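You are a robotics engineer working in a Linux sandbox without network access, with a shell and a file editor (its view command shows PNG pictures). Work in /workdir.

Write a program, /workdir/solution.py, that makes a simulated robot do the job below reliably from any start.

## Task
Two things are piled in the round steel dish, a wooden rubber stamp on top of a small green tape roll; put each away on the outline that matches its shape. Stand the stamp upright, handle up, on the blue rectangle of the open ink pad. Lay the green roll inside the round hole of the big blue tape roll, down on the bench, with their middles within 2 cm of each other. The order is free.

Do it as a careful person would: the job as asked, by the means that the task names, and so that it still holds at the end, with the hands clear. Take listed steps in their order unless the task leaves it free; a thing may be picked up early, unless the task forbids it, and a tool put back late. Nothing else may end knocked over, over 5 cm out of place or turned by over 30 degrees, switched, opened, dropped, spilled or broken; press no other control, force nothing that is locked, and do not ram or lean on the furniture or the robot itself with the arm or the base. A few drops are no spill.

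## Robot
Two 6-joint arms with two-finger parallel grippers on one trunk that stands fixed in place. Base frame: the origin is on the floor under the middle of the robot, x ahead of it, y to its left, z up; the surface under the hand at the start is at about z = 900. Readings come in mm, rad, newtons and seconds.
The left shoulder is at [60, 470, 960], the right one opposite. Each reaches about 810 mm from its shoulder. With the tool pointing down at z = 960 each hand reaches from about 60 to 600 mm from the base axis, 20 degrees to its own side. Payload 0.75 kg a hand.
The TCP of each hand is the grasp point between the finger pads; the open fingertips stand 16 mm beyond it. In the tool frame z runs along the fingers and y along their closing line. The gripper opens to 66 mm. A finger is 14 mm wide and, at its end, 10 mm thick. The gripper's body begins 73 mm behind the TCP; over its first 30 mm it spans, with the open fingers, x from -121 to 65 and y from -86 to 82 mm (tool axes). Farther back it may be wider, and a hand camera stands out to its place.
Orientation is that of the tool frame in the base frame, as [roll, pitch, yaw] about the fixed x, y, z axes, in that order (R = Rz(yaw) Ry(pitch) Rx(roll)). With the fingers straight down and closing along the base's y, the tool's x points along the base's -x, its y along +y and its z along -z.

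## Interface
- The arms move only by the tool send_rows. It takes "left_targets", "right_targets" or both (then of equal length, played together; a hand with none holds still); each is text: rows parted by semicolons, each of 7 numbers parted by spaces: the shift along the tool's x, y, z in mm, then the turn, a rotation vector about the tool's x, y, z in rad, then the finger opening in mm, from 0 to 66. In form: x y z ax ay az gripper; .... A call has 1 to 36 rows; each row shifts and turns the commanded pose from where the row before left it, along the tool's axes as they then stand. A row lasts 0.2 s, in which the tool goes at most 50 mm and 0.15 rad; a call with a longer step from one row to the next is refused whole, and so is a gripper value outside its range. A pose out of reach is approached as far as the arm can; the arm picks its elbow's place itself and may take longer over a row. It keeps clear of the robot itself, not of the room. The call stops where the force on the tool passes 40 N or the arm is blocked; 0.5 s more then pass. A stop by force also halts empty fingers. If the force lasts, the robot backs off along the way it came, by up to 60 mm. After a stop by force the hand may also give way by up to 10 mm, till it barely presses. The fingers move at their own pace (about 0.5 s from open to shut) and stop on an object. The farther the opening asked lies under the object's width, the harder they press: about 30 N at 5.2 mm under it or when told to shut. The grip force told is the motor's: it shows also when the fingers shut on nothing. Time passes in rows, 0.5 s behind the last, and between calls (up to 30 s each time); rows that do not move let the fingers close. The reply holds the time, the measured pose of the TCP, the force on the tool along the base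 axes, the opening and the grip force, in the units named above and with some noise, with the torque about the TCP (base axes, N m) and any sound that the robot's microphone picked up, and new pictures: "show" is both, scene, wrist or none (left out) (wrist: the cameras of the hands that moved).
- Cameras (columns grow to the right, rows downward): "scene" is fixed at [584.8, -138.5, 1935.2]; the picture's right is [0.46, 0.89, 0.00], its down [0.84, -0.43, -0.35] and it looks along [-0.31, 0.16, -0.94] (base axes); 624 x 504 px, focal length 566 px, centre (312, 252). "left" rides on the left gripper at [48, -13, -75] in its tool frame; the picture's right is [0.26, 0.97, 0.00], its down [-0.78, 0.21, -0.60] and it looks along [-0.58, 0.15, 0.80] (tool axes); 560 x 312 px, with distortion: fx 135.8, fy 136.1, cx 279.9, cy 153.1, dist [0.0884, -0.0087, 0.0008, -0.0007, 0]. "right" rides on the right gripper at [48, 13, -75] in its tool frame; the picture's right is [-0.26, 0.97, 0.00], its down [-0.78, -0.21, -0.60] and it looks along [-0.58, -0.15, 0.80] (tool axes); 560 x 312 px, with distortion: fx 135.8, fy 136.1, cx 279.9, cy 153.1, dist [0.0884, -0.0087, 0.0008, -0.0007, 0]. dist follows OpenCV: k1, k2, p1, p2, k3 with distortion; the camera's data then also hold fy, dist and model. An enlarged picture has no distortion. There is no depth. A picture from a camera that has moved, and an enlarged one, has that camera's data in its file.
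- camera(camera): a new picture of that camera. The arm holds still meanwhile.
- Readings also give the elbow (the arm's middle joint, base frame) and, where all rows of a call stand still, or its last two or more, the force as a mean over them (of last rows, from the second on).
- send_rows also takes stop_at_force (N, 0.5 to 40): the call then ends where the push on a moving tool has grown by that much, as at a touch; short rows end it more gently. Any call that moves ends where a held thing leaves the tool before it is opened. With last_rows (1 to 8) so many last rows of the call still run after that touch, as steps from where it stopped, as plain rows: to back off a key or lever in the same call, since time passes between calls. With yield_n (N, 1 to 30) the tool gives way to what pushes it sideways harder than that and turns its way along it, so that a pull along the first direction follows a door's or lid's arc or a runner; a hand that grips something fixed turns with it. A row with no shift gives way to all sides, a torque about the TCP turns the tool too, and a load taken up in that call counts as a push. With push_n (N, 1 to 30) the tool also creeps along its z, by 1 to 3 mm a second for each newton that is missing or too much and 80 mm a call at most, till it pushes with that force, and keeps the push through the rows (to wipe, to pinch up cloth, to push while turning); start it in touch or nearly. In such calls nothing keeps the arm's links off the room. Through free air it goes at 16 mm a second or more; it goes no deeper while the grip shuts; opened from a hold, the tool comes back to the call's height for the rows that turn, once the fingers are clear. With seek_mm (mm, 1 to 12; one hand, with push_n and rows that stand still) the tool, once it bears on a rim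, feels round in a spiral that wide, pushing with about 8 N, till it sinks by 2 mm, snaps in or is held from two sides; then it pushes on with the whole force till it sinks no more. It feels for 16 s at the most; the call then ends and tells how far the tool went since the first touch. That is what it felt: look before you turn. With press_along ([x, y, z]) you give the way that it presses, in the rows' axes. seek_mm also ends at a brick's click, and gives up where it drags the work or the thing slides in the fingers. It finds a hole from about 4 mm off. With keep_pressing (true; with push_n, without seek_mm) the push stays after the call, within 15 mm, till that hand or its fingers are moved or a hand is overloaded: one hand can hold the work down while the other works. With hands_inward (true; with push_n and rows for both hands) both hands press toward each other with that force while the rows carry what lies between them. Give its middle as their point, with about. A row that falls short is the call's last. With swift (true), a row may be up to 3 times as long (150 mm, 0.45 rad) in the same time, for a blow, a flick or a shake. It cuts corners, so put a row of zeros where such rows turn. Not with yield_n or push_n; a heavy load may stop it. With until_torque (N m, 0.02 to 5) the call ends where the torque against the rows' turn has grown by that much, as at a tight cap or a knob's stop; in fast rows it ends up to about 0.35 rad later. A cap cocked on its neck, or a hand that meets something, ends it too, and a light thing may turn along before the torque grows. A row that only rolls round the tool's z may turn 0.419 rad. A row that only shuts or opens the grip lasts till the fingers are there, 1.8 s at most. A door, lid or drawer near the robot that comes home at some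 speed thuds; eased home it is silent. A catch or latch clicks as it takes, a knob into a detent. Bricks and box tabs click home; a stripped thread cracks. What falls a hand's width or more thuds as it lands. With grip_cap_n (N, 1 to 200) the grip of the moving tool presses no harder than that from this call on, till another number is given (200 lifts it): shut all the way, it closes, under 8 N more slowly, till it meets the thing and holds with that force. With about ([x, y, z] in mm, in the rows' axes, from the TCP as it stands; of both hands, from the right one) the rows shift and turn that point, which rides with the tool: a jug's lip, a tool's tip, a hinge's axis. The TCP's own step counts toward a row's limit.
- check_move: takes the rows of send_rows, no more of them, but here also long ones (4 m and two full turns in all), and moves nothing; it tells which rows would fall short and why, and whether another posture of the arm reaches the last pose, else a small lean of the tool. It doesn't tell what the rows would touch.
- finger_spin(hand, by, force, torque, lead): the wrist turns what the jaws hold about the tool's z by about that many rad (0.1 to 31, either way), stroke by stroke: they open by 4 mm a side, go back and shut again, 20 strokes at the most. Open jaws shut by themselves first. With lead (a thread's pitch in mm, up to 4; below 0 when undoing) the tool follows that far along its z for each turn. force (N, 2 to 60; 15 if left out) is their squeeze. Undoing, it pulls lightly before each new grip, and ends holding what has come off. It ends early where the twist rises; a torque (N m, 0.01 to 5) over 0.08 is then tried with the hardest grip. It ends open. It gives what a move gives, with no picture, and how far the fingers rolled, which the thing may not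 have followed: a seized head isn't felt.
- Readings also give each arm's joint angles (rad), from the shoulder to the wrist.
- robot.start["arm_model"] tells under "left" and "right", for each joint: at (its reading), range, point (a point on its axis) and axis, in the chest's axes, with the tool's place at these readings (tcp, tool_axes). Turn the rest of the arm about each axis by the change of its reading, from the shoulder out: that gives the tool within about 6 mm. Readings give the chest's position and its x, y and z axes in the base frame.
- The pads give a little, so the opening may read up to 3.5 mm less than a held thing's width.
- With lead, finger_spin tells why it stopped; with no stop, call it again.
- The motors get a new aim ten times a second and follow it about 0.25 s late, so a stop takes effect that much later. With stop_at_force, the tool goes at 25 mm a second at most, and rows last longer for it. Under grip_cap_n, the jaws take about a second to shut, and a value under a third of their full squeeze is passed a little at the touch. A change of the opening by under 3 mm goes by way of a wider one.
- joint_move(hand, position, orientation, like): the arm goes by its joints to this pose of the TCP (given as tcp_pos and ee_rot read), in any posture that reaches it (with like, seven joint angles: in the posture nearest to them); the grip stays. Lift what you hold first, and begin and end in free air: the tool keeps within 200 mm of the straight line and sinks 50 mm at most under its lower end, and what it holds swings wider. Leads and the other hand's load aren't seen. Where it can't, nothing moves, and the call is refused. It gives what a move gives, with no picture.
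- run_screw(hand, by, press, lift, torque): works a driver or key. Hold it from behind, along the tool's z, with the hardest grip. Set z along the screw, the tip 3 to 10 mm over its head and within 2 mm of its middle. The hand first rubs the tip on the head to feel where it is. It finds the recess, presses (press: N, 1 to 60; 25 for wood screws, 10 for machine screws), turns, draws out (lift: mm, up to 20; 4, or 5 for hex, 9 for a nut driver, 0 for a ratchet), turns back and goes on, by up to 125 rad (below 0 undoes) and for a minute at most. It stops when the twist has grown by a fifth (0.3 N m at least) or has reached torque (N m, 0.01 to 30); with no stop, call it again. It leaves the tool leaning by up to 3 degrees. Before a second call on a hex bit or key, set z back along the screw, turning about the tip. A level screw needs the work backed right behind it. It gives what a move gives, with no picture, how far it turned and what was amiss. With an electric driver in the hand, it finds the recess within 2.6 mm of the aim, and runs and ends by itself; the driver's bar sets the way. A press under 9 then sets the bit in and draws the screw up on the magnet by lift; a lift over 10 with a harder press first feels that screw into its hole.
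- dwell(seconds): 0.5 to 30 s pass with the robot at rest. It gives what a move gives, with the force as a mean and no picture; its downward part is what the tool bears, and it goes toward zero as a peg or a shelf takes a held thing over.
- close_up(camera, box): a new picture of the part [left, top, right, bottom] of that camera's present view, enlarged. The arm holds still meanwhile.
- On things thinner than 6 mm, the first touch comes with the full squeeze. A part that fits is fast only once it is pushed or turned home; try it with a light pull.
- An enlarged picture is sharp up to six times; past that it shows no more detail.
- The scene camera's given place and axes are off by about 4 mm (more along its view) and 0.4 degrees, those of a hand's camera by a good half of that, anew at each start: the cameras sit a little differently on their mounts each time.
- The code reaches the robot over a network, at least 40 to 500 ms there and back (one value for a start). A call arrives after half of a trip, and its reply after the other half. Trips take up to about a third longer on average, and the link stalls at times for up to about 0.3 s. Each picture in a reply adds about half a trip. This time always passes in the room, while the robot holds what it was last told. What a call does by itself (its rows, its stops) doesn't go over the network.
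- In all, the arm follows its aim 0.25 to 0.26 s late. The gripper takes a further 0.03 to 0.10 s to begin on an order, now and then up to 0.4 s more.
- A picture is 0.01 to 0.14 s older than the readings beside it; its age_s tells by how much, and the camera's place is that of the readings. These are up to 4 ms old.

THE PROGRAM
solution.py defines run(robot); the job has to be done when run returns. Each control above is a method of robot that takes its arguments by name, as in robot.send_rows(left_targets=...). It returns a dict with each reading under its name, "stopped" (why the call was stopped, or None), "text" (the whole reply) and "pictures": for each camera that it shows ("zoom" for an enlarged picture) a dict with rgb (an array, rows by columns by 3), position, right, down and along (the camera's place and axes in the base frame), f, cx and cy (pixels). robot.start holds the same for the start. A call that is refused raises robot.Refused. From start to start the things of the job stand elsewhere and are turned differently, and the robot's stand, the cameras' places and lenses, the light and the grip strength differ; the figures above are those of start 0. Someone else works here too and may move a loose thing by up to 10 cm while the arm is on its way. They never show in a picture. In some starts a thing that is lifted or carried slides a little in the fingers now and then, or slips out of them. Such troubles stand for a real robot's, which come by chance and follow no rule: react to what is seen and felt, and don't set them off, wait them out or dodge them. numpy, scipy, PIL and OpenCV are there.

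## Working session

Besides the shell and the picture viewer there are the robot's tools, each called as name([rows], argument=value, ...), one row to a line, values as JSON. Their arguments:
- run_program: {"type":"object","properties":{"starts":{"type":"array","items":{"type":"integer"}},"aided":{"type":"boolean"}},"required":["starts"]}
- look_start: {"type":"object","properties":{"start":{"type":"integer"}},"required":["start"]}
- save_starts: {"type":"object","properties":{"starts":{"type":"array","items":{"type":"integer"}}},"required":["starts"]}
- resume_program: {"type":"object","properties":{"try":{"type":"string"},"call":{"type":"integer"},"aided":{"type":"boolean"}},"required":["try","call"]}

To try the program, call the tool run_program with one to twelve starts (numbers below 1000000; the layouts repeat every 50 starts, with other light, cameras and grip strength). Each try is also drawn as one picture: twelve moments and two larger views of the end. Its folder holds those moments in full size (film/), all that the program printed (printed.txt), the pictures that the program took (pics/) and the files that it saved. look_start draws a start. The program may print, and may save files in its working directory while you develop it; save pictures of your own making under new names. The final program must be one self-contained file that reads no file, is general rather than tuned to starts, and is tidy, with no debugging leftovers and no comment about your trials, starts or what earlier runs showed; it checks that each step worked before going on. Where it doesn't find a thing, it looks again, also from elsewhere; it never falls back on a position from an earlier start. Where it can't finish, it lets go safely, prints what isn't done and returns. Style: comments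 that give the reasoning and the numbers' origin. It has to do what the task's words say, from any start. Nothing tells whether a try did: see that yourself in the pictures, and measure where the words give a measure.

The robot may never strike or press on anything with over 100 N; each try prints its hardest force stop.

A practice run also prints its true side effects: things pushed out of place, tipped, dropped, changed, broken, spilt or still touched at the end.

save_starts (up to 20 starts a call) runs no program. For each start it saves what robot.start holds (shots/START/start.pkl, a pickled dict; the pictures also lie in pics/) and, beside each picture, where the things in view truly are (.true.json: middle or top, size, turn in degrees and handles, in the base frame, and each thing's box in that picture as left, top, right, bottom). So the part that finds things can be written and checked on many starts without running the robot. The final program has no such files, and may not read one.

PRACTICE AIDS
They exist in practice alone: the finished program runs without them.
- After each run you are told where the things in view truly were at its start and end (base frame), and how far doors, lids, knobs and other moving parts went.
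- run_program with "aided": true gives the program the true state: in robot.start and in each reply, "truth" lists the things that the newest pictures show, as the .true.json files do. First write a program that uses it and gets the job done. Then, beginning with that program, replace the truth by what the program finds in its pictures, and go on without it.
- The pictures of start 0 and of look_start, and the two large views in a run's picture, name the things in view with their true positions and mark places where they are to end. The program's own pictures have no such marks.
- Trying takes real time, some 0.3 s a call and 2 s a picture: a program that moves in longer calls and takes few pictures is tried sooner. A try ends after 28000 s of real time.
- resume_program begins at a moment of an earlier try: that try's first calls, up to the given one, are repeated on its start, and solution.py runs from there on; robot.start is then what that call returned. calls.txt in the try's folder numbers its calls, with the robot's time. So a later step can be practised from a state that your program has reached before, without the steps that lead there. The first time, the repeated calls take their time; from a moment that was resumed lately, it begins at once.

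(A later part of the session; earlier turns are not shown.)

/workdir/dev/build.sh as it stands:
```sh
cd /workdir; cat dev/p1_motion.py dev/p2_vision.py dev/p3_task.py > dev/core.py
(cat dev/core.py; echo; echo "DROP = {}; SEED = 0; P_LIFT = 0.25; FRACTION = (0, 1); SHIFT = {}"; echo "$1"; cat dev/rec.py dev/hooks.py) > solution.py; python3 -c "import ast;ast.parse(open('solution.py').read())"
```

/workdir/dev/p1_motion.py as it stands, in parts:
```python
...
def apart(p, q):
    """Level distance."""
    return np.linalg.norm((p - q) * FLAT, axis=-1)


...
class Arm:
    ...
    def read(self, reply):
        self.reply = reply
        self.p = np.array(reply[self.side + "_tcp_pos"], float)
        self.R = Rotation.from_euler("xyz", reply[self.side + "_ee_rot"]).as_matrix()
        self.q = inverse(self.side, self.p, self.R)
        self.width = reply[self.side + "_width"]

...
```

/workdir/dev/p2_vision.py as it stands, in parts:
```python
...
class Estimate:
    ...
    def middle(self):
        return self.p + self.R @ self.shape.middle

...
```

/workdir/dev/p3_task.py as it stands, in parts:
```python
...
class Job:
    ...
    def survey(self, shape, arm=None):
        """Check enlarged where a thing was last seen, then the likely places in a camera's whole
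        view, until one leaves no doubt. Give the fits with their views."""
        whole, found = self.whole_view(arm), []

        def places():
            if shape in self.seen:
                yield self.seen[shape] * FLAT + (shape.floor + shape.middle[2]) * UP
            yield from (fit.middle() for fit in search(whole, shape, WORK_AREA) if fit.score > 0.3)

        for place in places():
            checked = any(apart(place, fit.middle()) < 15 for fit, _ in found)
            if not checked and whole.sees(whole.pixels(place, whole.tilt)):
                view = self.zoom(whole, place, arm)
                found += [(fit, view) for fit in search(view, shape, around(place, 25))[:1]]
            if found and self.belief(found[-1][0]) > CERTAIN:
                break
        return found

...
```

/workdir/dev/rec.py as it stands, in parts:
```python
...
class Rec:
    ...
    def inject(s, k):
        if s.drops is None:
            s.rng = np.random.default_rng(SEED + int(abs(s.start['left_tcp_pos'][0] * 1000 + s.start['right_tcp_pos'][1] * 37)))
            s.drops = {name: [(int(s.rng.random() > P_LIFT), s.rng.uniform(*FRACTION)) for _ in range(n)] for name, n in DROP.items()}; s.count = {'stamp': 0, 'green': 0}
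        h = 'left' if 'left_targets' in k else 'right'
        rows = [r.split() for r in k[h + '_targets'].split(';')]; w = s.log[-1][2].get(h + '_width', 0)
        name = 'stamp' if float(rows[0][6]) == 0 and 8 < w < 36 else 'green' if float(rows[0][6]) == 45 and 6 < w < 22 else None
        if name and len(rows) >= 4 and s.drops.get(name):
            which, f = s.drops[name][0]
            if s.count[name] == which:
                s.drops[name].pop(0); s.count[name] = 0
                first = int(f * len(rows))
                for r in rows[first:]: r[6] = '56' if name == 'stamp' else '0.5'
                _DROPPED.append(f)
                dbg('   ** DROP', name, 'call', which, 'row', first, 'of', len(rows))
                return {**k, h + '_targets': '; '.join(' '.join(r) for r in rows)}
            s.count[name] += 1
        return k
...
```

run_program(starts=[28,29,30,31], aided=true)

```text
start 28: the program ran to its end; ended at 209 s after 120 calls; force stops 0; side effects: none; picture: runs/015_start28/film.png
truly, at the start (base frame, mm): rubber stamp middle [360.0, 41.0, 965.0], turned -90.0 degrees; ink pad top [378.0, -227.0, 914.0], turned 172.0 degrees; insulating tape middle [360.0, 41.0, 916.0], turned -90.0 degrees; white front bench middle [590.0, 185.0, 885.0], turned -90.0 degrees; steel sample dish middle [360.0, 41.0, 925.0], turned -90.0 degrees; ink pad middle [373.0, -263.0, 908.0], turned 172.0 degrees; masking tape middle [422.0, 374.0, 912.0], turned -90.0 degrees; plastic cup middle [585.0, 261.0, 953.0], turned -105.0 degrees; cup lid middle [560.0, -255.0, 1004.0], turned -85.0 degrees; plastic cup middle [560.0, -255.0, 953.0], turned -85.0 degrees; plastic cup middle [555.0, -350.0, 953.0], turned -65.0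 degrees; green test key middle [630.0, 400.0, 947.0], slid to -0.0 (shut 0.0, open 3.0); cracked cup middle [670.0, 341.0, 953.0], turned -85.0 degrees
truly, at the end (base frame, mm): rubber stamp middle [379.0, -225.0, 953.0], turned 173.0 degrees; ink pad top [378.0, -227.0, 914.0], turned 172.0 degrees; insulating tape middle [423.0, 374.0, 909.0], turned -63.0 degrees; white front bench middle [590.0, 185.0, 885.0], turned -90.0 degrees; masking tape middle [422.0, 374.0, 912.0], turned -90.0 degrees; ink pad middle [373.0, -263.0, 908.0], turned 172.0 degrees; plastic cup middle [555.0, -350.0, 953.0], turned -65.0 degrees; cup lid middle [560.0, -255.0, 1004.0], turned -85.0 degrees; plastic cup middle [560.0, -255.0, 953.0], turned -85.0 degrees; plastic cup middle [585.0, 261.0, 953.0], turned -105.0 degrees; green test key middle [630.0, 400.0, 947.0], slid to -0.0 (shut 0.0, open 3.0)
truly, parts that move: green test key slides from 0 (shut) to 3 (open) mm: -0 at the start, -0 to -0 on the way, -0 at the end; blue find part key slides from 0 (shut) to 3 (open) mm: -0 at the start, -0 to -0 on the way, -0 at the end; yellow reset key slides from 0 (shut) to 3 (open) mm: -0 at the start, -0 to -0 on the way, -0 at the end; black forward key slides from 0 (shut) to 3 (open) mm: -0 at the start, -0 to -0 on the way, -0 at the end; white back key slides from 0 (shut) to 3 (open) mm: -0 at the start, -0 to -0 on the way, -0 at the end; green belt on key slides from 0 (shut) to 3 (open) mm: -0 at the start, -0 to -0 on the way, -0 at the end; red belt off key slides from 0 (shut) to 3 (open) mm: -0 at the start, -0 to -0 on the way, -0 at the end; feed handwheel turns from 0 (shut) to 360 (open) degrees: -0 at the start, -0 to -0 on the way, -0 at the end
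Setback: what was held is no longer in the fingers.
Setback: what was held is no longer in the fingers.
Done: the stamp stands on the ink pad and the green roll lies in the blue roll.

start 29: the program ran to its end; ended at 407 s after 255 calls; force stops 0; side effects: none; picture: runs/015_start29/film.png
truly, at the start (base frame, mm): rubber stamp middle [410.0, 0.0, 965.0], turned -90.0 degrees; ink pad top [466.0, -301.0, 914.0], turned 58.0 degrees; insulating tape middle [410.0, 0.0, 916.0], turned -90.0 degrees; white front bench middle [690.0, 185.0, 885.0], turned -90.0 degrees; masking tape middle [388.0, 214.0, 912.0], turned -90.0 degrees; steel sample dish middle [410.0, 0.0, 925.0], turned -90.0 degrees; ink pad middle [435.0, -282.0, 908.0], turned 58.0 degrees; plastic cup middle [635.0, 220.0, 953.0], turned -105.0 degrees; cup lid middle [660.0, -255.0, 1004.0], turned -85.0 degrees
truly, at the end (base frame, mm): rubber stamp middle [465.0, -300.0, 953.0], turned -122.0 degrees; ink pad top [466.0, -301.0, 914.0], turned 58.0 degrees; insulating tape middle [390.0, 215.0, 909.0], turned -104.0 degrees; white front bench middle [690.0, 185.0, 885.0], turned -90.0 degrees; ink pad middle [435.0, -282.0, 908.0], turned 58.0 degrees; masking tape middle [388.0, 214.0, 912.0], turned -90.0 degrees
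truly, parts that move: yellow reset key slides from 0 (shut) to 3 (open) mm: -0 at the start, -0 to -0 on the way, -0 at the end; blue find part key slides from 0 (shut) to 3 (open) mm: -0 at the start, -0 to -0 on the way, -0 at the end; green belt on key slides from 0 (shut) to 3 (open) mm: -0 at the start, -0 to -0 on the way, -0 at the end; black forward key slides from 0 (shut) to 3 (open) mm: -0 at the start, -0 to -0 on the way, -0 at the end; red belt off key slides from 0 (shut) to 3 (open) mm: -0 at the start, -0 to -0 on the way, -0 at the end; white back key slides from 0 (shut) to 3 (open) mm: -0 at the start, -0 to -0 on the way, -0 at the end; feed handwheel turns from 0 (shut) to 360 (open) degrees: -0 at the start, -0 to -0 on the way, -0 at the end; green test key slides from 0 (shut) to 3 (open) mm: -0 at the start, -0 to -0 on the way, -0 at the end
Setback: what was held is no longer in the fingers.
Setback: what was held is no longer in the fingers.
Done: the stamp stands on the ink pad and the green roll lies in the blue roll.

start 30: the program ran to its end; ended at 182 s after 122 calls; force stops 0; side effects: none; picture: runs/015_start30/film.png
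truly, at the start (base frame, mm): rubber stamp middle [360.0, -35.0, 965.0], turned -90.0 degrees; ink pad top [391.0, -234.0, 914.0], turned 19.0 degrees; insulating tape middle [360.0, -35.0, 916.0], turned -90.0 degrees; white front bench middle [590.0, 185.0, 885.0], turned -90.0 degrees; ink pad middle [379.0, -200.0, 908.0], turned 19.0 degrees; steel sample dish middle [360.0, -35.0, 925.0], turned -90.0 degrees; masking tape middle [332.0, 274.0, 912.0], turned -90.0 degrees; cup lid middle [560.0, -255.0, 1004.0], turned -85.0 degrees; plastic cup middle [560.0, -255.0, 953.0], turned -85.0 degrees; plastic cup middle [555.0, -350.0, 953.0], turned -65.0 degrees; plastic cup middle [585.0, 185.0, 953.0], turned -105.0 degrees
truly, at the end (base frame, mm): rubber stamp middle [391.0, -233.0, 953.0], turned -161.0 degrees; insulating tape middle [335.0, 270.0, 909.0], turned 130.0 degrees; white front bench middle [590.0, 185.0, 885.0], turned -90.0 degrees; masking tape middle [332.0, 274.0, 912.0], turned -90.0 degrees; ink pad middle [379.0, -200.0, 908.0], turned 19.0 degrees; plastic cup middle [555.0, -350.0, 953.0], turned -65.0 degrees; cup lid middle [560.0, -255.0, 1004.0], turned -85.0 degrees; green test key middle [630.0, 400.0, 947.0], slid to -0.0 (shut 0.0, open 3.0)
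truly, parts that move: green test key slides from 0 (shut) to 3 (open) mm: -0 at the start, -0 to -0 on the way, -0 at the end; yellow reset key slides from 0 (shut) to 3 (open) mm: -0 at the start, -0 to -0 on the way, -0 at the end; green belt on key slides from 0 (shut) to 3 (open) mm: -0 at the start, -0 to -0 on the way, -0 at the end; blue find part key slides from 0 (shut) to 3 (open) mm: -0 at the start, -0 to -0 on the way, -0 at the end; red belt off key slides from 0 (shut) to 3 (open) mm: -0 at the start, -0 to -0 on the way, -0 at the end; black forward key slides from 0 (shut) to 3 (open) mm: -0 at the start, -0 to -0 on the way, -0 at the end; white back key slides from 0 (shut) to 3 (open) mm: -0 at the start, -0 to -0 on the way, -0 at the end; feed handwheel turns from 0 (shut) to 360 (open) degrees: -0 at the start, -0 to -0 on the way, -0 at the end
Setback: what was held is no longer in the fingers.
Setback: what was held is no longer in the fingers.
Done: the stamp stands on the ink pad and the green roll lies in the blue roll.

start 31: the program ran to its end; ended at 383 s after 224 calls; force stops 0; side effects: none; picture: runs/015_start31/film.png
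truly, at the start (base frame, mm): rubber stamp middle [437.0, -50.0, 965.0], turned -90.0 degrees; ink pad top [413.0, -394.0, 914.0], turned 51.0 degrees; insulating tape middle [437.0, -50.0, 916.0], turned -90.0 degrees; white front bench middle [590.0, 135.0, 885.0], turned -90.0 degrees; steel sample dish middle [437.0, -50.0, 925.0], turned -90.0 degrees; masking tape middle [539.0, 222.0, 912.0], turned -90.0 degrees; cup lid middle [560.0, -305.0, 1004.0], turned -85.0 degrees; ink pad middle [385.0, -371.0, 908.0], turned 51.0 degrees; plastic cup middle [560.0, -305.0, 953.0], turned -85.0 degrees; plastic cup middle [662.0, 170.0, 953.0], turned -105.0 degrees
truly, at the end (base frame, mm): rubber stamp middle [421.0, -387.0, 953.0], turned 48.0 degrees; ink pad top [418.0, -389.0, 914.0], turned 48.0 degrees; insulating tape middle [537.0, 222.0, 909.0], turned 94.0 degrees; white front bench middle [590.0, 135.0, 885.0], turned -90.0 degrees; ink pad middle [392.0, -365.0, 908.0], turned 48.0 degrees; plastic cup middle [555.0, -400.0, 953.0], turned -65.0 degrees; cup lid middle [560.0, -305.0, 1004.0], turned -85.0 degrees; plastic cup middle [560.0, -305.0, 953.0], turned -85.0 degrees; kitchen scale tare button middle [544.0, 675.0, 919.0], slid to -0.0 (shut 0.0, open 2.0); masking tape middle [539.0, 222.0, 912.0], turned -90.0 degrees; green test key middle [630.0, 350.0, 947.0], slid to -0.0 (shut 0.0, open 3.0)
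truly, parts that move: kitchen scale tare button slides from 0 (shut) to 2 (open) mm: -0 at the start, -0 to -0 on the way, -0 at the end; green test key slides from 0 (shut) to 3 (open) mm: -0 at the start, -0 to -0 on the way, -0 at the end; top drawer slides from 0 (shut) to 360 (open) mm: 0 at the start, 0 to 0 on the way, 0 at the end; yellow reset key slides from 0 (shut) to 3 (open) mm: -0 at the start, -0 to -0 on the way, -0 at the end; blue find part key slides from 0 (shut) to 3 (open) mm: -0 at the start, -0 to -0 on the way, -0 at the end; green belt on key slides from 0 (shut) to 3 (open) mm: -0 at the start, -0 to -0 on the way, -0 at the end; black forward key slides from 0 (shut) to 3 (open) mm: -0 at the start, -0 to -0 on the way, -0 at the end; red belt off key slides from 0 (shut) to 3 (open) mm: -0 at the start, -0 to -0 on the way, -0 at the end
Setback: what was held is no longer in the fingers.
Setback: the stamp cannot be set down as it sits in the fingers.
Setback: what was held is no longer in the fingers.
Done: the stamp stands on the ink pad and the green roll lies in the blue roll.
```

```bash
cd /workdir; for r in 29 31; do dev/v 015_start$r 1 400 | grep -E "DROP|plan|!!|creep|set_aside|locate (stamp|green)|TRUE (rubber|steel)|Error" | awk '/TRUE/{t[$2]=$0;next}{for(k in t)print t[k]; delete t; print}' | sed -E 's/ E \[.*\]//; s/^ > //' | cut -c1-100 | sed -n '6,42p'; echo; done; dev/v 015_start31 1 400 | grep -B14 -m1 '!! place the stamp cannot' | cut -c1-120
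```

```text
creep 0.5
 TRUE rubber stamp [414, -1, 1018] -91 1
 ** DROP stamp call 1 row 1 of 16
 TRUE rubber stamp [406, -16, 965] -95 0
 !! place what was held is no longer in the fingers
 !! attempt what was held is no longer in the fingers
locate stamp p [410.4 -21.5 918.5] yaw 85 tip 0.6 ax -144 s 0.85
plan right h63 lean 15 toward 32 nose 32 -> [ 461.2 -304.3 912.2] ink pad
creep 0.9
 TRUE rubber stamp [465, -300, 953] -121 0
creep 1.6
 TRUE rubber stamp [465, -300, 953] -122 0
locate green roll p [414.7 8. 909.1] yaw -4 tip 0.3 ax 154 s 0.58
plan left h9 lean 18 toward -52 nose -52 -> [392.1 221.1 898. ] blue roll
creep 3.3
 TRUE steel sample dish [413, 2, 925] -91 0
 ** DROP green call 1 row 0 of 11
 !! place what was held is no longer in the fingers
 !! attempt what was held is no longer in the fingers
locate green roll p [409.8 5.6 907.9] yaw -3 tip 0.1 ax 147 s 0.81
plan left h9 lean 18 toward -33 nose -33 -> [389.3 219.2 898.5] blue roll
creep -0.7
creep -0.3

 TRUE rubber stamp [439, -51, 1020] -90 0
 ** DROP stamp call 1 row 4 of 18
 TRUE steel sample dish [437, -51, 925] -90 0
 TRUE rubber stamp [388, -264, 916] 24 89
 !! place what was held is no longer in the fingers
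 !! attempt what was held is no longer in the fingers
locate stamp p [ 359.1 -233.9 913. ] yaw 23 tip 88 ax -66 s 0.74
plan right h63 lean 5 toward 118 nose -62 -> [ 315. -130. 900.] upright
creep -6.9
 TRUE rubber stamp [390, -264, 1043] 26 90
 !! place the stamp cannot be set down as it sits in the fingers
 !! place the stamp cannot be set down as it sits in the fingers
 !! place the stamp cannot be set down as it sits in the fingers
 !! place the stamp cannot be set down as it sits in the fingers
 !! place the stamp cannot be set down as it sits in the fingers
 !! place the stamp cannot be set down as it sits in the fingers
 !! place the stamp cannot be set down as it sits in the fingers
 !! place the stamp cannot be set down as it sits in the fingers
 !! place the stamp cannot be set down as it sits in the fingers
 TRUE rubber stamp [319, -133, 917] -2 93
creep 2.5
 TRUE rubber stamp [319, -132, 916] -2 89
set_aside 
 !! attempt the stamp cannot be set down as it sits in the fingers
locate stamp p [316.6 -75.5 917. ] yaw -2 tip 92.3 ax -92 s 0.80
plan right h63 lean 35 toward 87 nose 87 -> [ 410. -195. 900.] upright
creep -1.4
 TRUE rubber stamp [415, -192, 939] 58 2
creep 10.5
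 TRUE rubber stamp [417, -192, 939] 58 0
locate stamp p [ 410.1 -183.7 894.9] yaw 58 tip 0.4 ax -20 s 0.96
plan right h63 lean 5 toward 39 nose 39 -> [ 413.9 -382.1 913.4] ink pad
creep -0
 TRUE rubber stamp [421, -387, 953] 48 0
creep -0.1
locate green roll p [431.2 -45.1 912.8] yaw 0 tip 0.5 ax -67 s 0.90
plan left h9 lean 28 toward -54 nose -54 -> [530.1 230.8 901.4] blue roll

 > survey stamp scene [ 367 -220 921]:0.68/91 [620 419 949]:0.50/116 [668 209 911]:0.23/0
 > survey stamp right [718 389 922]:0.27/69 [ 359 -233 913]:0.74/88 [607 408 943]:0.13/84 [636 64 925]:0.17/56
 > survey stamp scene [ 367 -220 921]:0.68/91 [620 419 949]:0.51/116 [668 209 912]:0.23/0
 > locate stamp p [ 359.1 -233.9 913. ] yaw 23 tip 88 ax -66 E [-4.3 1.6 -1.3] s 0.74
 > plan right h63 lean 5 toward 118 nose -62 -> [ 315. -130. 900.] upright
 > follow stamp p [ 373.8 -219.9 919.8] yaw 22 tip 92.9 ax -68 E [-1.6 0.2 -1.7] s 0.79
 > follow stamp p [ 371.6 -220.8 916.4] yaw 22 tip 92 ax -68 E [-2.1 1.2 -1.4] s 0.82
 TRUE ink pad [385, -371, 909] 51 2
 TRUE ink pad [413, -393, 915] 51 None
 > creep -6.9
 TRUE ink pad [392, -365, 908] 48 0
 TRUE ink pad [418, -389, 914] 48 None
 TRUE rubber stamp [390, -264, 1043] 26 90
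 > see_load handle [-2.2 -0.2 7.2] axis [-57.2 -2.8 -1.3]
 !! place the stamp cannot be set down as it sits in the fingers
```

```bash
cd /workdir; dev/v 015_start29 1 400 TRUE | grep -E "survey|is_home|locate" | sed -E 's/ E \[.*\]//; s/^ > //' | cut -c1-100 | sed -n '8,60p' | awk '!s[$0]++' | head -36
```

```text
survey ink pad right [ 461 -304 912]:0.97/0
survey ink pad scene [ 469 -292 914]:0.55/1 [ 184 -427 914]:0.20/0
locate ink pad p [ 461.2 -304.3 912.2] yaw 55 tip 0.3 ax -8 s 0.97
survey stamp scene [410 -18 920]:0.85/0 [410 -22 917]:0.85/1 [410 -21 918]:0.85/0
survey stamp right [ 671 -363 952]:0.60/108 [ 685 -361 944]:0.63/108
survey stamp scene [410 -19 919]:0.85/0 [410 -21 918]:0.85/1 [410 -23 917]:0.84/0
survey stamp right [682 216 949]:0.41/109 [758 322 928]:0.40/58 [682 218 948]:0.40/109 [ 705 -193 91
survey stamp scene [410 -18 920]:0.85/0 [410 -23 917]:0.85/1 [410 -21 918]:0.85/0
survey stamp right [404 -29 921]:0.84/0 [635 193 943]:0.49/98 [636 194 943]:0.48/98
survey stamp scene [410 -22 918]:0.85/1 [410 -21 918]:0.85/1 [410 -21 918]:0.85/1
survey stamp right [ 674 -364 950]:0.57/110 [ 683 -362 946]:0.57/110 [431 15 922]:0.27/60
survey stamp scene [410 -21 918]:0.85/0 [410 -20 918]:0.85/1 [410 -21 918]:0.85/1
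survey stamp left [ 675 -332 943]:0.32/83 [280 395 915]:0.26/0
survey stamp scene [410 -18 920]:0.85/0 [410 -21 918]:0.85/0 [410 -21 918]:0.85/0
survey stamp left [412 -9 918]:0.81/0 [412 -9 919]:0.83/0 [ 702 -398 948]:0.53/111
survey stamp scene [410 -21 918]:0.85/0 [410 -20 918]:0.85/1 [410 -18 919]:0.85/0
survey stamp left [407 6 922]:0.57/0 [742 193 918]:0.49/50 [405 5 921]:0.60/0 [403 -17 920]:0.66/1
survey stamp scene [ 724 -532 918]:0.38/57
locate stamp p [410.4 -21.5 918.5] yaw 85 tip 0.6 ax -144 s 0.85
survey ink pad scene [ 469 -293 914]:0.29/1 [ 469 -292 914]:0.27/1
survey ink pad right [ 462 -302 913]:0.78/0 [ 462 -301 914]:0.78/0
is_home stamp True
survey blue roll scene 
survey blue roll left [392 221 897]:0.96/0
locate blue roll p [392.1 221.1 898. ] yaw 3 tip 0.2 ax -126 s 0.96
survey green roll scene [414 8 909]:0.58/0
locate green roll p [414.7 8. 909.1] yaw -4 tip 0.3 ax 154 s 0.58
survey ink pad scene [ 469 -293 914]:0.28/1 [ 191 -428 913]:0.21/0
survey ink pad right [ 462 -302 913]:0.79/0 [ 460 -301 912]:0.78/0
survey blue roll left [389 219 898]:0.97/0
locate blue roll p [389.3 219.2 898.5] yaw 2 tip 0 ax -68 s 0.97
survey green roll scene [413 6 908]:0.64/0
survey green roll left 
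survey green roll scene [413 5 908]:0.64/0
survey green roll scene [413 6 908]:0.65/0
survey green roll left [409 5 907]:0.81/0
```

```bash
cd /workdir; sed -n '/DROP stamp/,$p' runs/015_start29/dev.txt | grep -vE "search|TRUE|camera'" | cut -c1-110 | head -22; grep -n "_DROPPED" runs/015_start29/solution.py
```

```text
   ** DROP stamp call 1 row 1 of 16
#26 r t 47.8 rows 16 p [443.2, -312.1, 1034.4] F [14  7  3] w 55.7 0.0 
   > see_load handle [-2.8  1.  -6.2] axis [-18.4  -3.2 -54.2]
   > follow ink pad p [ 457.5 -304.2  910.1] yaw 53 tip 0.3 ax -78 E [-3.9  0.7 -0.3] s 0.91
#27 r t 49.7 rows 3 p [456.9, -304.9, 991.1] F [0 1 6] w 0.2 20.3 
   !! place what was held is no longer in the fingers
   !! attempt what was held is no longer in the fingers
#28 r t 51.3 rows 5 p [443.3, -311.1, 1031.6] F [ 2  0 -7] w 0.2 20.5 
#29 r t 52.0 rows 1 p [442.8, -312.0, 1045.8] F [ 2  0 -7] w 0.2 20.0 
#30 r t 54.0 rows 7 p [248.6, -448.9, 1153.1] F [ 2  1 -7] w 65.9 0.1 
   > survey ink pad scene [ 469 -292  914]:0.54/1 [ 184 -428  913]:0.21/0
#35 r t 59.1 rows 5 p [393.6, -331.9, 1116.4] F [-11  -5  -7] w 65.9 0.2 
   > survey ink pad right [ 461 -304  912]:0.97/0
   > survey ink pad scene [ 469 -292  914]:0.55/1 [ 184 -427  914]:0.20/0
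   > locate ink pad p [ 461.2 -304.3  912.2] yaw 55 tip 0.3 ax -8 E [-4.1 -1.8 -0.2] s 0.97
   > survey stamp scene [410 -18 920]:0.85/0 [410 -22 917]:0.85/1 [410 -21 918]:0.85/0
#46 r t 77.6 rows 1 p [394.0, -331.3, 1123.4] F [11  4  5] w 65.9 0.1 
   > survey stamp right [ 671 -363  952]:0.60/108 [ 685 -361  944]:0.63/108
   > survey stamp scene [410 -19 919]:0.85/0 [410 -21 918]:0.85/1 [410 -23 917]:0.84/0
#56 r t 101.0 rows 4 p [274.7, -305.9, 1118.6] F [10  6  6] w 65.9 0.0 
   > survey stamp right [682 216 949]:0.41/109 [758 322 928]:0.40/58 [682 218 948]:0.40/109 [ 705 -193  919]:0
   > survey stamp scene [410 -18 920]:0.85/0 [410 -23 917]:0.85/1 [410 -21 918]:0.85/0
1200:                _DROPPED.append(f)
1206:_DROPPED = []
1263:        if _DROPPED: self.seen[shape] = p0 + min(1, _DROPPED.pop() + .1) * (arm.p - p0)
```

```bash
cd /workdir; python3 - <<'E'
def rep(a,b,n=1):
    global s
    assert s.count(a)==n,(a,s.count(a)); s=s.replace(a,b)
p='/workdir/dev/rec.py';s=open(p).read()
rep("                for r in rows[first:]: r[6] = '56' if name == 'stamp' else '0.5'\n","                rows += [['0'] * 6 + [rows[0][6]] for _ in range(6)]; rows = rows[:36]\n                for r in rows[first:first + 3]: r[6] = '56' if name == 'stamp' else '0.5'\n")
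open(p,'w').write(s)
p='/workdir/dev/p3_task.py';s=open(p).read()
rep("apart(place, fit.middle()) < 15","apart(place, fit.middle()) < 30")
open(p,'w').write(s)
E
sh dev/build.sh "DROP={'stamp':1,'green':1}; SEED=2; P_LIFT=0; FRACTION=(.65,1)"
```

```text
(no output)
```

run_program(starts=[32,33,34,35,37], aided=true)

```text
start 32: the program ran to its end; ended at 1282 s after 500 calls; force stops 0; side effects: stamp tipped; picture: runs/016_start32/film.png
truly, at the start (base frame, mm): rubber stamp middle [325.0, -100.0, 965.0], turned -90.0 degrees; ink pad top [427.0, -394.0, 914.0], turned 16.0 degrees; insulating tape middle [325.0, -100.0, 916.0], turned -90.0 degrees; white front bench middle [590.0, 85.0, 885.0], turned -90.0 degrees; steel sample dish middle [325.0, -100.0, 925.0], turned -90.0 degrees; ink pad middle [417.0, -359.0, 908.0], turned 16.0 degrees; cup lid middle [560.0, -355.0, 1004.0], turned -85.0 degrees; masking tape middle [307.0, 191.0, 912.0], turned -90.0 degrees; kitchen scale tare button middle [544.0, 625.0, 919.0], slid to -0.0 (shut 0.0, open 2.0); plastic cup middle [560.0, -355.0, 953.0], turned -85.0 degrees; plastic cup middle [555.0, -450.0, 953.0], turned -65.0 degrees; top drawer middle [385.0, 587.0, 766.0], slid to 0.0 (shut 0.0, open 360.0); tester ram middle [730.0, 360.0, 1164.0], slid to 0.0 (shut 0.0, open 58.0)
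truly, at the end (base frame, mm): rubber stamp middle [319.0, -343.0, 916.0], turned -77.0 degrees; ink pad top [442.0, -394.0, 914.0], turned 11.0 degrees; insulating tape middle [307.0, 187.0, 909.0], turned -81.0 degrees; white front bench middle [590.0, 85.0, 885.0], turned -90.0 degrees; ink pad middle [435.0, -359.0, 908.0], turned 11.0 degrees; masking tape middle [307.0, 191.0, 912.0], turned -90.0 degrees; cup lid middle [564.0, -360.0, 1004.0], turned -87.0 degrees; plastic cup middle [555.0, -450.0, 953.0], turned -65.0 degrees; plastic cup middle [564.0, -360.0, 953.0], turned -87.0 degrees; top drawer middle [385.0, 587.0, 766.0], slid to 0.0 (shut 0.0, open 360.0); steel sample dish middle [325.0, -100.0, 925.0], turned -90.0 degrees
truly, parts that move: kitchen scale tare button slides from 0 (shut) to 2 (open) mm: -0 at the start, -0 to -0 on the way, -0 at the end; top drawer slides from 0 (shut) to 360 (open) mm: 0 at the start, 0 to 0 on the way, 0 at the end; tester ram slides from 0 (shut) to 58 (open) mm: 0 at the start, 0 to 0 on the way, 0 at the end; yellow reset key slides from 0 (shut) to 3 (open) mm: -0 at the start, -0 to -0 on the way, -0 at the end; blue find part key slides from 0 (shut) to 3 (open) mm: -0 at the start, -0 to -0 on the way, -0 at the end; black forward key slides from 0 (shut) to 3 (open) mm: -0 at the start, -0 to -0 on the way, -0 at the end; green belt on key slides from 0 (shut) to 3 (open) mm: -0 at the start, -0 to -0 on the way, -0 at the end; white back key slides from 0 (shut) to 3 (open) mm: -0 at the start, -0 to -0 on the way, -0 at the end
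Setback: what was held is no longer in the fingers.
Setback: the fingers did not get down to the stamp.
Setback: the fingers did not get down to the stamp.
Setback: the stamp is not where it was seen.
Setback: the right arm fell short: stopped in row 1 (right hand): the held thing left the tool; the commanded pose is now the measured one.
Setback: the right arm fell short: stopped in row 8 (right hand): the held thing left the tool; the commanded pose is now the measured one.
Setback: the right arm fell short: stopped in row 10 (right hand): the held thing left the tool; the commanded pose is now the measured one.
Setback: what was held is no longer in the fingers.
Not done: the stamp is not at its place, the ink pad.

start 33: the program ran to its end; ended at 179 s after 112 calls; force stops 0; side effects: none; picture: runs/016_start33/film.png
truly, at the start (base frame, mm): rubber stamp middle [393.0, 0.0, 965.0], turned -90.0 degrees; ink pad top [337.0, -179.0, 914.0], turned 87.0 degrees; insulating tape middle [393.0, 0.0, 916.0], turned -90.0 degrees; white front bench middle [590.0, 185.0, 885.0], turned -90.0 degrees; ink pad middle [301.0, -177.0, 908.0], turned 87.0 degrees; steel sample dish middle [393.0, 0.0, 925.0], turned -90.0 degrees; masking tape middle [440.0, 194.0, 912.0], turned -90.0 degrees; cup lid middle [560.0, -255.0, 1004.0], turned -85.0 degrees; plastic cup middle [560.0, -255.0, 953.0], turned -85.0 degrees; plastic cup middle [618.0, 220.0, 953.0], turned -105.0 degrees; plastic cup middle [555.0, -350.0, 953.0], turned -65.0 degrees
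truly, at the end (base frame, mm): rubber stamp middle [339.0, -177.0, 953.0], turned -93.0 degrees; ink pad top [337.0, -179.0, 914.0], turned 87.0 degrees; insulating tape middle [443.0, 194.0, 909.0], turned -41.0 degrees; white front bench middle [590.0, 185.0, 885.0], turned -90.0 degrees; ink pad middle [301.0, -177.0, 908.0], turned 87.0 degrees; plastic cup middle [555.0, -350.0, 953.0], turned -65.0 degrees; masking tape middle [441.0, 195.0, 912.0], turned -90.0 degrees; cup lid middle [560.0, -255.0, 1004.0], turned -85.0 degrees; plastic cup middle [560.0, -255.0, 953.0], turned -85.0 degrees; green test key middle [630.0, 400.0, 947.0], slid to -0.0 (shut 0.0, open 3.0)
truly, parts that move: green test key slides from 0 (shut) to 3 (open) mm: -0 at the start, -0 to -0 on the way, -0 at the end; yellow reset key slides from 0 (shut) to 3 (open) mm: -0 at the start, -0 to -0 on the way, -0 at the end; green belt on key slides from 0 (shut) to 3 (open) mm: -0 at the start, -0 to -0 on the way, -0 at the end; blue find part key slides from 0 (shut) to 3 (open) mm: -0 at the start, -0 to -0 on the way, -0 at the end; red belt off key slides from 0 (shut) to 3 (open) mm: -0 at the start, -0 to -0 on the way, -0 at the end; black forward key slides from 0 (shut) to 3 (open) mm: -0 at the start, -0 to -0 on the way, -0 at the end; white back key slides from 0 (shut) to 3 (open) mm: -0 at the start, -0 to -0 on the way, -0 at the end; feed handwheel turns from 0 (shut) to 360 (open) degrees: -0 at the start, -0 to -0 on the way, -0 at the end
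Setback: what was held is no longer in the fingers.
Setback: what was held is no longer in the fingers.
Done: the stamp stands on the ink pad and the green roll lies in the blue roll.

start 34: the program ran to its end; ended at 221 s after 129 calls; force stops 0; side effects: none; picture: runs/016_start34/film.png
truly, at the start (base frame, mm): rubber stamp middle [360.0, 30.0, 965.0], turned -90.0 degrees; ink pad top [408.0, -360.0, 914.0], turned 3.0 degrees; insulating tape middle [360.0, 30.0, 916.0], turned -90.0 degrees; white front bench middle [590.0, 185.0, 885.0], turned -90.0 degrees; steel sample dish middle [360.0, 30.0, 925.0], turned -90.0 degrees; masking tape middle [382.0, 233.0, 912.0], turned -90.0 degrees; cup lid middle [560.0, -255.0, 1004.0], turned -85.0 degrees; ink pad middle [406.0, -324.0, 908.0], turned 3.0 degrees; plastic cup middle [560.0, -255.0, 953.0], turned -85.0 degrees; plastic cup middle [585.0, 250.0, 953.0], turned -105.0 degrees; plastic cup middle [555.0, -350.0, 953.0], turned -65.0 degrees
truly, at the end (base frame, mm): rubber stamp middle [409.0, -361.0, 953.0], turned -176.0 degrees; insulating tape middle [386.0, 232.0, 909.0], turned -35.0 degrees; white front bench middle [590.0, 185.0, 885.0], turned -90.0 degrees; ink pad middle [406.0, -324.0, 908.0], turned 3.0 degrees; masking tape middle [382.0, 233.0, 912.0], turned -90.0 degrees; plastic cup middle [555.0, -350.0, 953.0], turned -65.0 degrees; cup lid middle [560.0, -255.0, 1004.0], turned -85.0 degrees; green test key middle [630.0, 400.0, 947.0], slid to -0.0 (shut 0.0, open 3.0); plastic cup middle [585.0, 250.0, 953.0], turned -105.0 degrees
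truly, parts that move: green test key slides from 0 (shut) to 3 (open) mm: -0 at the start, -0 to -0 on the way, -0 at the end; yellow reset key slides from 0 (shut) to 3 (open) mm: -0 at the start, -0 to -0 on the way, -0 at the end; blue find part key slides from 0 (shut) to 3 (open) mm: -0 at the start, -0 to -0 on the way, -0 at the end; black forward key slides from 0 (shut) to 3 (open) mm: -0 at the start, -0 to -0 on the way, -0 at the end; green belt on key slides from 0 (shut) to 3 (open) mm: -0 at the start, -0 to -0 on the way, -0 at the end; white back key slides from 0 (shut) to 3 (open) mm: -0 at the start, -0 to -0 on the way, -0 at the end; red belt off key slides from 0 (shut) to 3 (open) mm: -0 at the start, -0 to -0 on the way, -0 at the end; feed handwheel turns from 0 (shut) to 360 (open) degrees: -0 at the start, -0 to -0 on the way, -0 at the end
Setback: what was held is no longer in the fingers.
Setback: what was held is no longer in the fingers.
Done: the stamp stands on the ink pad and the green roll lies in the blue roll.

start 35: the program ran to its end; ended at 1343 s after 562 calls; force stops 0; side effects: none; picture: runs/016_start35/film.png
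truly, at the start (base frame, mm): rubber stamp middle [388.0, -50.0, 965.0], turned -90.0 degrees; ink pad top [390.0, -282.0, 914.0], turned 101.0 degrees; insulating tape middle [388.0, -50.0, 916.0], turned -90.0 degrees; white front bench middle [590.0, 135.0, 885.0], turned -90.0 degrees; masking tape middle [274.0, 222.0, 912.0], turned -90.0 degrees; steel sample dish middle [388.0, -50.0, 925.0], turned -90.0 degrees; ink pad middle [354.0, -289.0, 908.0], turned 101.0 degrees; cup lid middle [560.0, -305.0, 1004.0], turned -85.0 degrees; plastic cup middle [560.0, -305.0, 953.0], turned -85.0 degrees; plastic cup middle [555.0, -400.0, 953.0], turned -65.0 degrees; plastic cup middle [613.0, 170.0, 953.0], turned -105.0 degrees; green belt on key middle [712.0, -150.0, 952.0], slid to -0.0 (shut 0.0, open 3.0); red belt off key middle [712.0, -200.0, 952.0], slid to -0.0 (shut 0.0, open 3.0)
truly, at the end (base frame, mm): rubber stamp middle [405.0, -276.0, 953.0], turned 101.0 degrees; insulating tape middle [276.0, 219.0, 909.0], turned -35.0 degrees; white front bench middle [590.0, 135.0, 885.0], turned -90.0 degrees; masking tape middle [274.0, 223.0, 912.0], turned -90.0 degrees; ink pad middle [369.0, -284.0, 908.0], turned 101.0 degrees; plastic cup middle [555.0, -400.0, 953.0], turned -65.0 degrees; cup lid middle [560.0, -305.0, 1004.0], turned -85.0 degrees; plastic cup middle [560.0, -305.0, 953.0], turned -85.0 degrees; kitchen scale tare button middle [544.0, 675.0, 919.0], slid to -0.0 (shut 0.0, open 2.0); green test key middle [630.0, 350.0, 947.0], slid to -0.0 (shut 0.0, open 3.0); top drawer middle [385.0, 637.0, 766.0], slid to 0.0 (shut 0.0, open 360.0)
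truly, parts that move: green belt on key slides from 0 (shut) to 3 (open) mm: -0 at the start, -0 to -0 on the way, -0 at the end; red belt off key slides from 0 (shut) to 3 (open) mm: -0 at the start, -0 to -0 on the way, -0 at the end; green test key slides from 0 (shut) to 3 (open) mm: -0 at the start, -0 to -0 on the way, -0 at the end; yellow reset key slides from 0 (shut) to 3 (open) mm: -0 at the start, -0 to -0 on the way, -0 at the end; blue find part key slides from 0 (shut) to 3 (open) mm: -0 at the start, -0 to -0 on the way, -0 at the end; black forward key slides from 0 (shut) to 3 (open) mm: -0 at the start, -0 to -0 on the way, -0 at the end; white back key slides from 0 (shut) to 3 (open) mm: -0 at the start, -0 to -0 on the way, -0 at the end; feed handwheel turns from 0 (shut) to 360 (open) degrees: -0 at the start, -0 to -0 on the way, -0 at the end
Setback: what was held is no longer in the fingers.
Setback: the stamp cannot be set down as it sits in the fingers.
Setback: the stamp cannot be set down as it sits in the fingers.
Setback: the stamp is nowhere to be seen.
Setback: the stamp cannot be set down as it sits in the fingers.
Setback: the stamp cannot be set down as it sits in the fingers.
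Setback: what was held is no longer in the fingers.
Done: the stamp stands on the ink pad and the green roll lies in the blue roll.

start 37: the program ran to its end; ended at 330 s after 165 calls; force stops 0; side effects: none; picture: runs/016_start37/film.png
truly, at the start (base frame, mm): rubber stamp middle [335.0, 0.0, 965.0], turned -90.0 degrees; ink pad top [272.0, -159.0, 914.0], turned -152.0 degrees; insulating tape middle [335.0, 0.0, 916.0], turned -90.0 degrees; white front bench middle [590.0, 185.0, 885.0], turned -90.0 degrees; ink pad middle [289.0, -191.0, 908.0], turned -152.0 degrees; steel sample dish middle [335.0, 0.0, 925.0], turned -90.0 degrees; masking tape middle [389.0, 261.0, 912.0], turned -90.0 degrees; cup lid middle [560.0, -255.0, 1004.0], turned -85.0 degrees; plastic cup middle [560.0, 220.0, 953.0], turned -105.0 degrees; plastic cup middle [560.0, -255.0, 953.0], turned -85.0 degrees; plastic cup middle [555.0, -350.0, 953.0], turned -65.0 degrees
truly, at the end (base frame, mm): 
truly, parts that move: green test key slides from 0 (shut) to 3 (open) mm: -0 at the start, -0 to -0 on the way, -0 at the end; yellow reset key slides from 0 (shut) to 3 (open) mm: -0 at the start, -0 to -0 on the way, -0 at the end; blue find part key slides from 0 (shut) to 3 (open) mm: -0 at the start, -0 to -0 on the way, -0 at the end; green belt on key slides from 0 (shut) to 3 (open) mm: -0 at the start, -0 to -0 on the way, -0 at the end; black forward key slides from 0 (shut) to 3 (open) mm: -0 at the start, -0 to -0 on the way, -0 at the end; red belt off key slides from 0 (shut) to 3 (open) mm: -0 at the start, -0 to -0 on the way, -0 at the end; white back key slides from 0 (shut) to 3 (open) mm: -0 at the start, -0 to -0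 on the way, -0 at the end; feed handwheel turns from 0 (shut) to 360 (open) degrees: -0 at the start, -0 to -0 on the way, -0 at the end
Setback: what was held is no longer in the fingers.
Setback: what was held is no longer in the fingers.
Done: the stamp stands on the ink pad and the green roll lies in the blue roll.
```

```bash
cd /workdir; cat > dev/s <<'E'
#!/bin/sh
# s RUN [extra include]: key events with the truth
/workdir/dev/v $1 1 2000 | grep -E "DROP|plan|!!|creep|set_aside|locate (stamp|green)|TRUE (rubber|steel|insul)|Error|${2:-zzzz}" | awk '/TRUE/{t[$2]=$0;next}{for(k in t)print t[k]; delete t; print}' | sed -E 's/ E \[.*\]//; s/^ > //; s/TRUE [a-z]+ /T /; s/\[ +/[/g' | grep -v "!! attempt what\|!! attempt the right\|attempt the stamp cannot be set" | uniq | cut -c1-90
E
dev/s 016_start32 "see_load|follow stamp" | sed -n '10,92p'
```

```text
creep 1.5
 T stamp [329, -103, 1021] -90 0
see_load handle [0.3 -0.7 -11.2] axis [-7.3 -1.6 -56.8]
 ** DROP stamp call 1 row 12 of 21
 T stamp [472, -279, 924] 37 113
 !! place what was held is no longer in the fingers
locate stamp p [445.6 -306.6 939.1] yaw -144 tip 111.3 ax 41 s 0.73
plan right h63 lean 5 toward -137 nose 43 -> [425. -525. 900.] lying
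follow stamp p [443.5 -308.2 937.6] yaw -144 tip 113.7 ax 41 s 0.67
follow stamp p [443.9 -307.9 937.8] yaw -144 tip 113.6 ax 41 s 0.73
creep -15.3
 !! attempt the fingers did not get down to the stamp
locate stamp p [445.9 -306.7 926.8] yaw -134 tip 113.5 ax 42 s 0.70
plan right h63 lean 5 toward -137 nose 43 -> [425. -525. 900.] lying
follow stamp p [442.8 -309.1 938.7] yaw -144 tip 114.1 ax 41 s 0.70
follow stamp p [444.3 -307.3 937.3] yaw -145 tip 112.8 ax 41 s 0.76
creep -13.2
 !! attempt the fingers did not get down to the stamp
locate stamp p [431.2 -297.5 933.7] yaw -154 tip 113.3 ax 35 s 0.73
plan right h63 lean 5 toward -155 nose 25 -> [405. -210. 900.] lying
 !! attempt the stamp is not where it was seen
locate stamp p [444.2 -305.3 938.6] yaw -144 tip 111.1 ax 41 s 0.72
plan right h63 lean 5 toward -157 nose 23 -> [405. -210. 900.] lying
follow stamp p [443.7 -309.2 935.9] yaw -142 tip 112.9 ax 42 s 0.60
follow stamp p [445. -309.2 935.6] yaw -141 tip 112.5 ax 42 s 0.63
creep -3.2
 T stamp [471, -276, 1051] 41 113
see_load handle [-0.6 -1.1 4.5] axis [-51.2 18.3 18. ]
 T stamp [408, -210, 1040] 90 90
see_load handle [-0.9 -0.2 4.3] axis [-52.2 17.5 15.8]
 T stamp [409, -209, 957] 160 92
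see_load handle [-0.9 -0.1 4. ] axis [-52.3 17.1 15.8]
 T stamp [410, -207, 928] 175 99
creep 6.6
 T stamp [400, -215, 922] -164 108
locate stamp p [433.1 -204.3 938.1] yaw 8 tip 108.3 ax -164 s 0.70
plan right h63 lean 20 toward 15 nose -165 -> [425. -525. 900.] upright
follow stamp p [435.6 -205.9 932.3] yaw 17 tip 109 ax -164 s 0.66
follow stamp p [437.8 -208.8 932.1] yaw 12 tip 109.3 ax -163 s 0.75
creep -0.6
 T stamp [383, -220, 951] 14 3
see_load handle [0.6 0.3 5.6] axis [-57.2 0.5 -2.9]
 T stamp [383, -297, 918] -13 85
 !! place the right arm fell short: stopped in row 1 (right hand): the held thing left the
locate stamp p [402.3 -251.7 918.3] yaw -14 tip 86.2 ax -104 s 0.84
plan right h63 lean 5 toward 73 nose -107 -> [425. -525. 900.] upright
follow stamp p [387.3 -258.1 916.7] yaw -12 tip 86.5 ax -102 s 0.76
follow stamp p [388.9 -258.5 914.3] yaw -12 tip 85.7 ax -103 s 0.79
 T stamp [384, -296, 918] -13 85
creep -7.2
 T stamp [381, -300, 918] -8 85
locate stamp p [396.3 -256.2 914.4] yaw -8 tip 86 ax -98 s 0.84
plan right h63 lean 30 toward 82 nose 82 -> [455. -175. 900.] upright
follow stamp p [387.9 -251.9 917.9] yaw -6 tip 86.3 ax -97 s 0.68
follow stamp p [388.7 -254.9 914.9] yaw -7 tip 84.9 ax -97 s 0.74
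 T stamp [382, -300, 918] -8 85
creep -2.2
 T stamp [319, -343, 916] -77 89
locate green roll p [333.4 -100. 910.4] yaw 89 tip 13.2 ax 73 s 0.88
plan left h9 lean 25 toward -64 nose -64 -> [316.8 194.2 901.3] blue roll
creep 0.3
 T tape [326, -99, 984] -90 1
see_load handle [1.8 0.4 12. ] axis [-26.2 2.5 -50.9]
 ** DROP green call 1 row 11 of 22
 T tape [430, 65, 909] -128 0
 !! place what was held is no longer in the fingers
locate green roll p [439.1 68. 906.1] yaw -1 tip 0.6 ax 75 s 1.00
plan left h9 lean 18 toward -47 nose -47 -> [316.8 194.2 901.3] blue roll
creep 1.6
 T tape [430, 67, 984] -126 0
see_load handle [-2.2 0.9 10. ] axis [-16.6 0.6 -54.8]
 T tape [301, 191, 993] -95 2
see_load handle [-2.4 0.4 11. ] axis [-14.9 1.2 -55.3]
 T tape [306, 192, 949] -80 2
see_load handle [-2.2 0.1 9.5] axis [-16.4 1.1 -54.9]
 T tape [306, 189, 910] -81 1
creep 0.1
```

```bash
cd /workdir; dev/s 016_start35 "see_load" | sed -n '6,52p'; f=runs/016_start32/dev.txt; n=$(grep -n "creep -0.6" $f | head -1 | cut -d: -f1); sed -n "$((n-5)),$((n+12))p" $f | grep -v "search\|ink pad" | cut -c1-110;  n=$(grep -n "creep -2.2" $f | head -1 | cut -d: -f1); sed -n "$((n-2)),$((n+5))p" $f | grep -v "search\|ink pad" | cut -c1-110
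```

```text
creep 1.4
 T stamp [390, -50, 1018] -90 0
see_load handle [-0.9 -0.6 -8.7] axis [-11. -2. -56.2]
 ** DROP stamp call 1 row 10 of 19
 T stamp [403, -304, 936] 88 108
 !! place what was held is no longer in the fingers
locate stamp p [410.3 -267. 950. ] yaw 87 tip 109.1 ax -92 s 0.77
plan right h63 lean 25 toward 90 nose -90 -> [420. -430. 900.] upright
 T stamp [405, -301, 936] 89 108
creep -6.6
 T stamp [407, -298, 1044] 80 108
see_load handle [1.2 -2.2 6.3] axis [-56. -9.5 -7.6]
 T stamp [426, -417, 1019] -71 3
see_load handle [1.6 -2.2 7.1] axis [-56.2 -10.1 -4.7]
 !! place the stamp cannot be set down as it sits in the fingers
 T stamp [422, -431, 1044] -51 89
see_load handle [0.3 -1.8 8.2] axis [-56.2 -11.1 1.5]
 T stamp [425, -428, 959] -67 83
see_load handle [1.5 -1.4 6.3] axis [-56.2 -10. -5.3]
 T stamp [423, -429, 963] -49 90
see_load handle [0.2 -1.9 8. ] axis [-56.3 -10.4 -1.3]
 T stamp [425, -429, 962] -61 86
see_load handle [1.6 -1.6 6.1] axis [-56.2 -9.9 -5.4]
 T stamp [423, -429, 963] -50 90
see_load handle [0.4 -1.7 8. ] axis [-56.3 -10.5 -0.9]
 T stamp [424, -428, 962] -62 86
see_load handle [1.6 -1.6 5.9] axis [-56.1 -10. -5.5]
 T stamp [423, -429, 963] -49 90
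see_load handle [1.5 -1.6 5.7] axis [-56.1 -10. -5.5]
 T stamp [421, -427, 925] -1 109
creep 18.6
 T stamp [427, -433, 922] 41 108
set_aside 
locate stamp p [451.5 -397.8 924.1] yaw -44 tip 109.1 ax -136 s 0.54
plan right h63 lean 30 toward 40 nose -140 -> [475. -530. 900.] upright
plan right h63 lean 10 toward 32 nose 32 -> [475. -530. 900.] upright
plan right h63 lean 25 toward 40 nose -140 -> [475. -530. 900.] upright
creep 0.5
 T stamp [427, -434, 1049] 34 108
see_load handle [1.1 -0.4 3.3] axis [-46. 4.4 33.9]
 !! place the stamp cannot be set down as it sits in the fingers
 T stamp [413, -538, 1021] 161 52
see_load handle [1.4 -0.9 4. ] axis [-47. 3.6 32.5]
 T stamp [413, -539, 947] 165 60
see_load handle [-0.9 -1.5 5.7] axis [-57.1 -4.5 2.5]
 T stamp [422, -534, 964] -33 95
see_load handle [-0.9 -1.5 5.7] axis [-57.1 -4.5 2.5]
#398 r t 1101.4 rows 3 p [371.2, -228.4, 934.4] F [2 2 8] w 56.0 0.1 
#399 r t 1102.2 rows 1 p [375.0, -227.0, 925.3] F [1 2 6] w 56.0 0.0 
#400 r t 1103.0 rows 1 p [376.0, -226.8, 922.0] F [1 3 7] w 56.0 0.1 
#401 r t 1103.8 rows 1 p [377.3, -226.6, 917.7] F [1 2 7] w 56.0 0.0 
#402 r t 1104.6 rows 1 p [378.1, -226.2, 916.2] F [-7 -5  9] w 55.7 0.1 
   > creep -0.6
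#403 r t 1105.6 rows 1 p [378.0, -223.2, 915.9] F [-11  -5   4] w 30.0 21.1 
      TRUE rubber stamp [400.0, -212.0, 922.0] -167.0 109
#404 r t 1108.4 rows 11 p [377.1, -223.7, 1044.4] F [ 0  0 -9] w 30.5 0.1  heard: thud
      TRUE rubber stamp [383.0, -220.0, 951.0] 14.0 3
   > see_load handle [0.6 0.3 5.6] axis [-57.2   0.5  -2.9]
#405 r t 1109.6 rows 23 p [374.6, -226.3, 1045.0] F [-8 -7 -5] w 0.1 16.1 stopped in row 1 (right hand): the h
      TRUE rubber stamp [383.0, -297.0, 918.0] -13.0 85
   !! place the right arm fell short: stopped in row 1 (right hand): the held thing left the tool; the command
   !! attempt the right arm fell short: stopped in row 1 (right hand): the held thing left the tool; the comma
#406 r t 1116.1 rows 29 p [249.4, -449.9, 1153.6] F [ 0  1 -9] w 65.7 0.0 
   > creep -2.2
#442 r t 1196.4 rows 1 p [384.5, -313.8, 923.5] F [ 3  0 12] w 30.0 21.1 
      TRUE rubber stamp [385.0, -296.0, 922.0] -10.0 89
#443 r t 1199.2 rows 10 p [384.1, -313.8, 1037.7] F [4 0 5] w 0.0 16.3 stopped in row 10 (right hand): the hel
```

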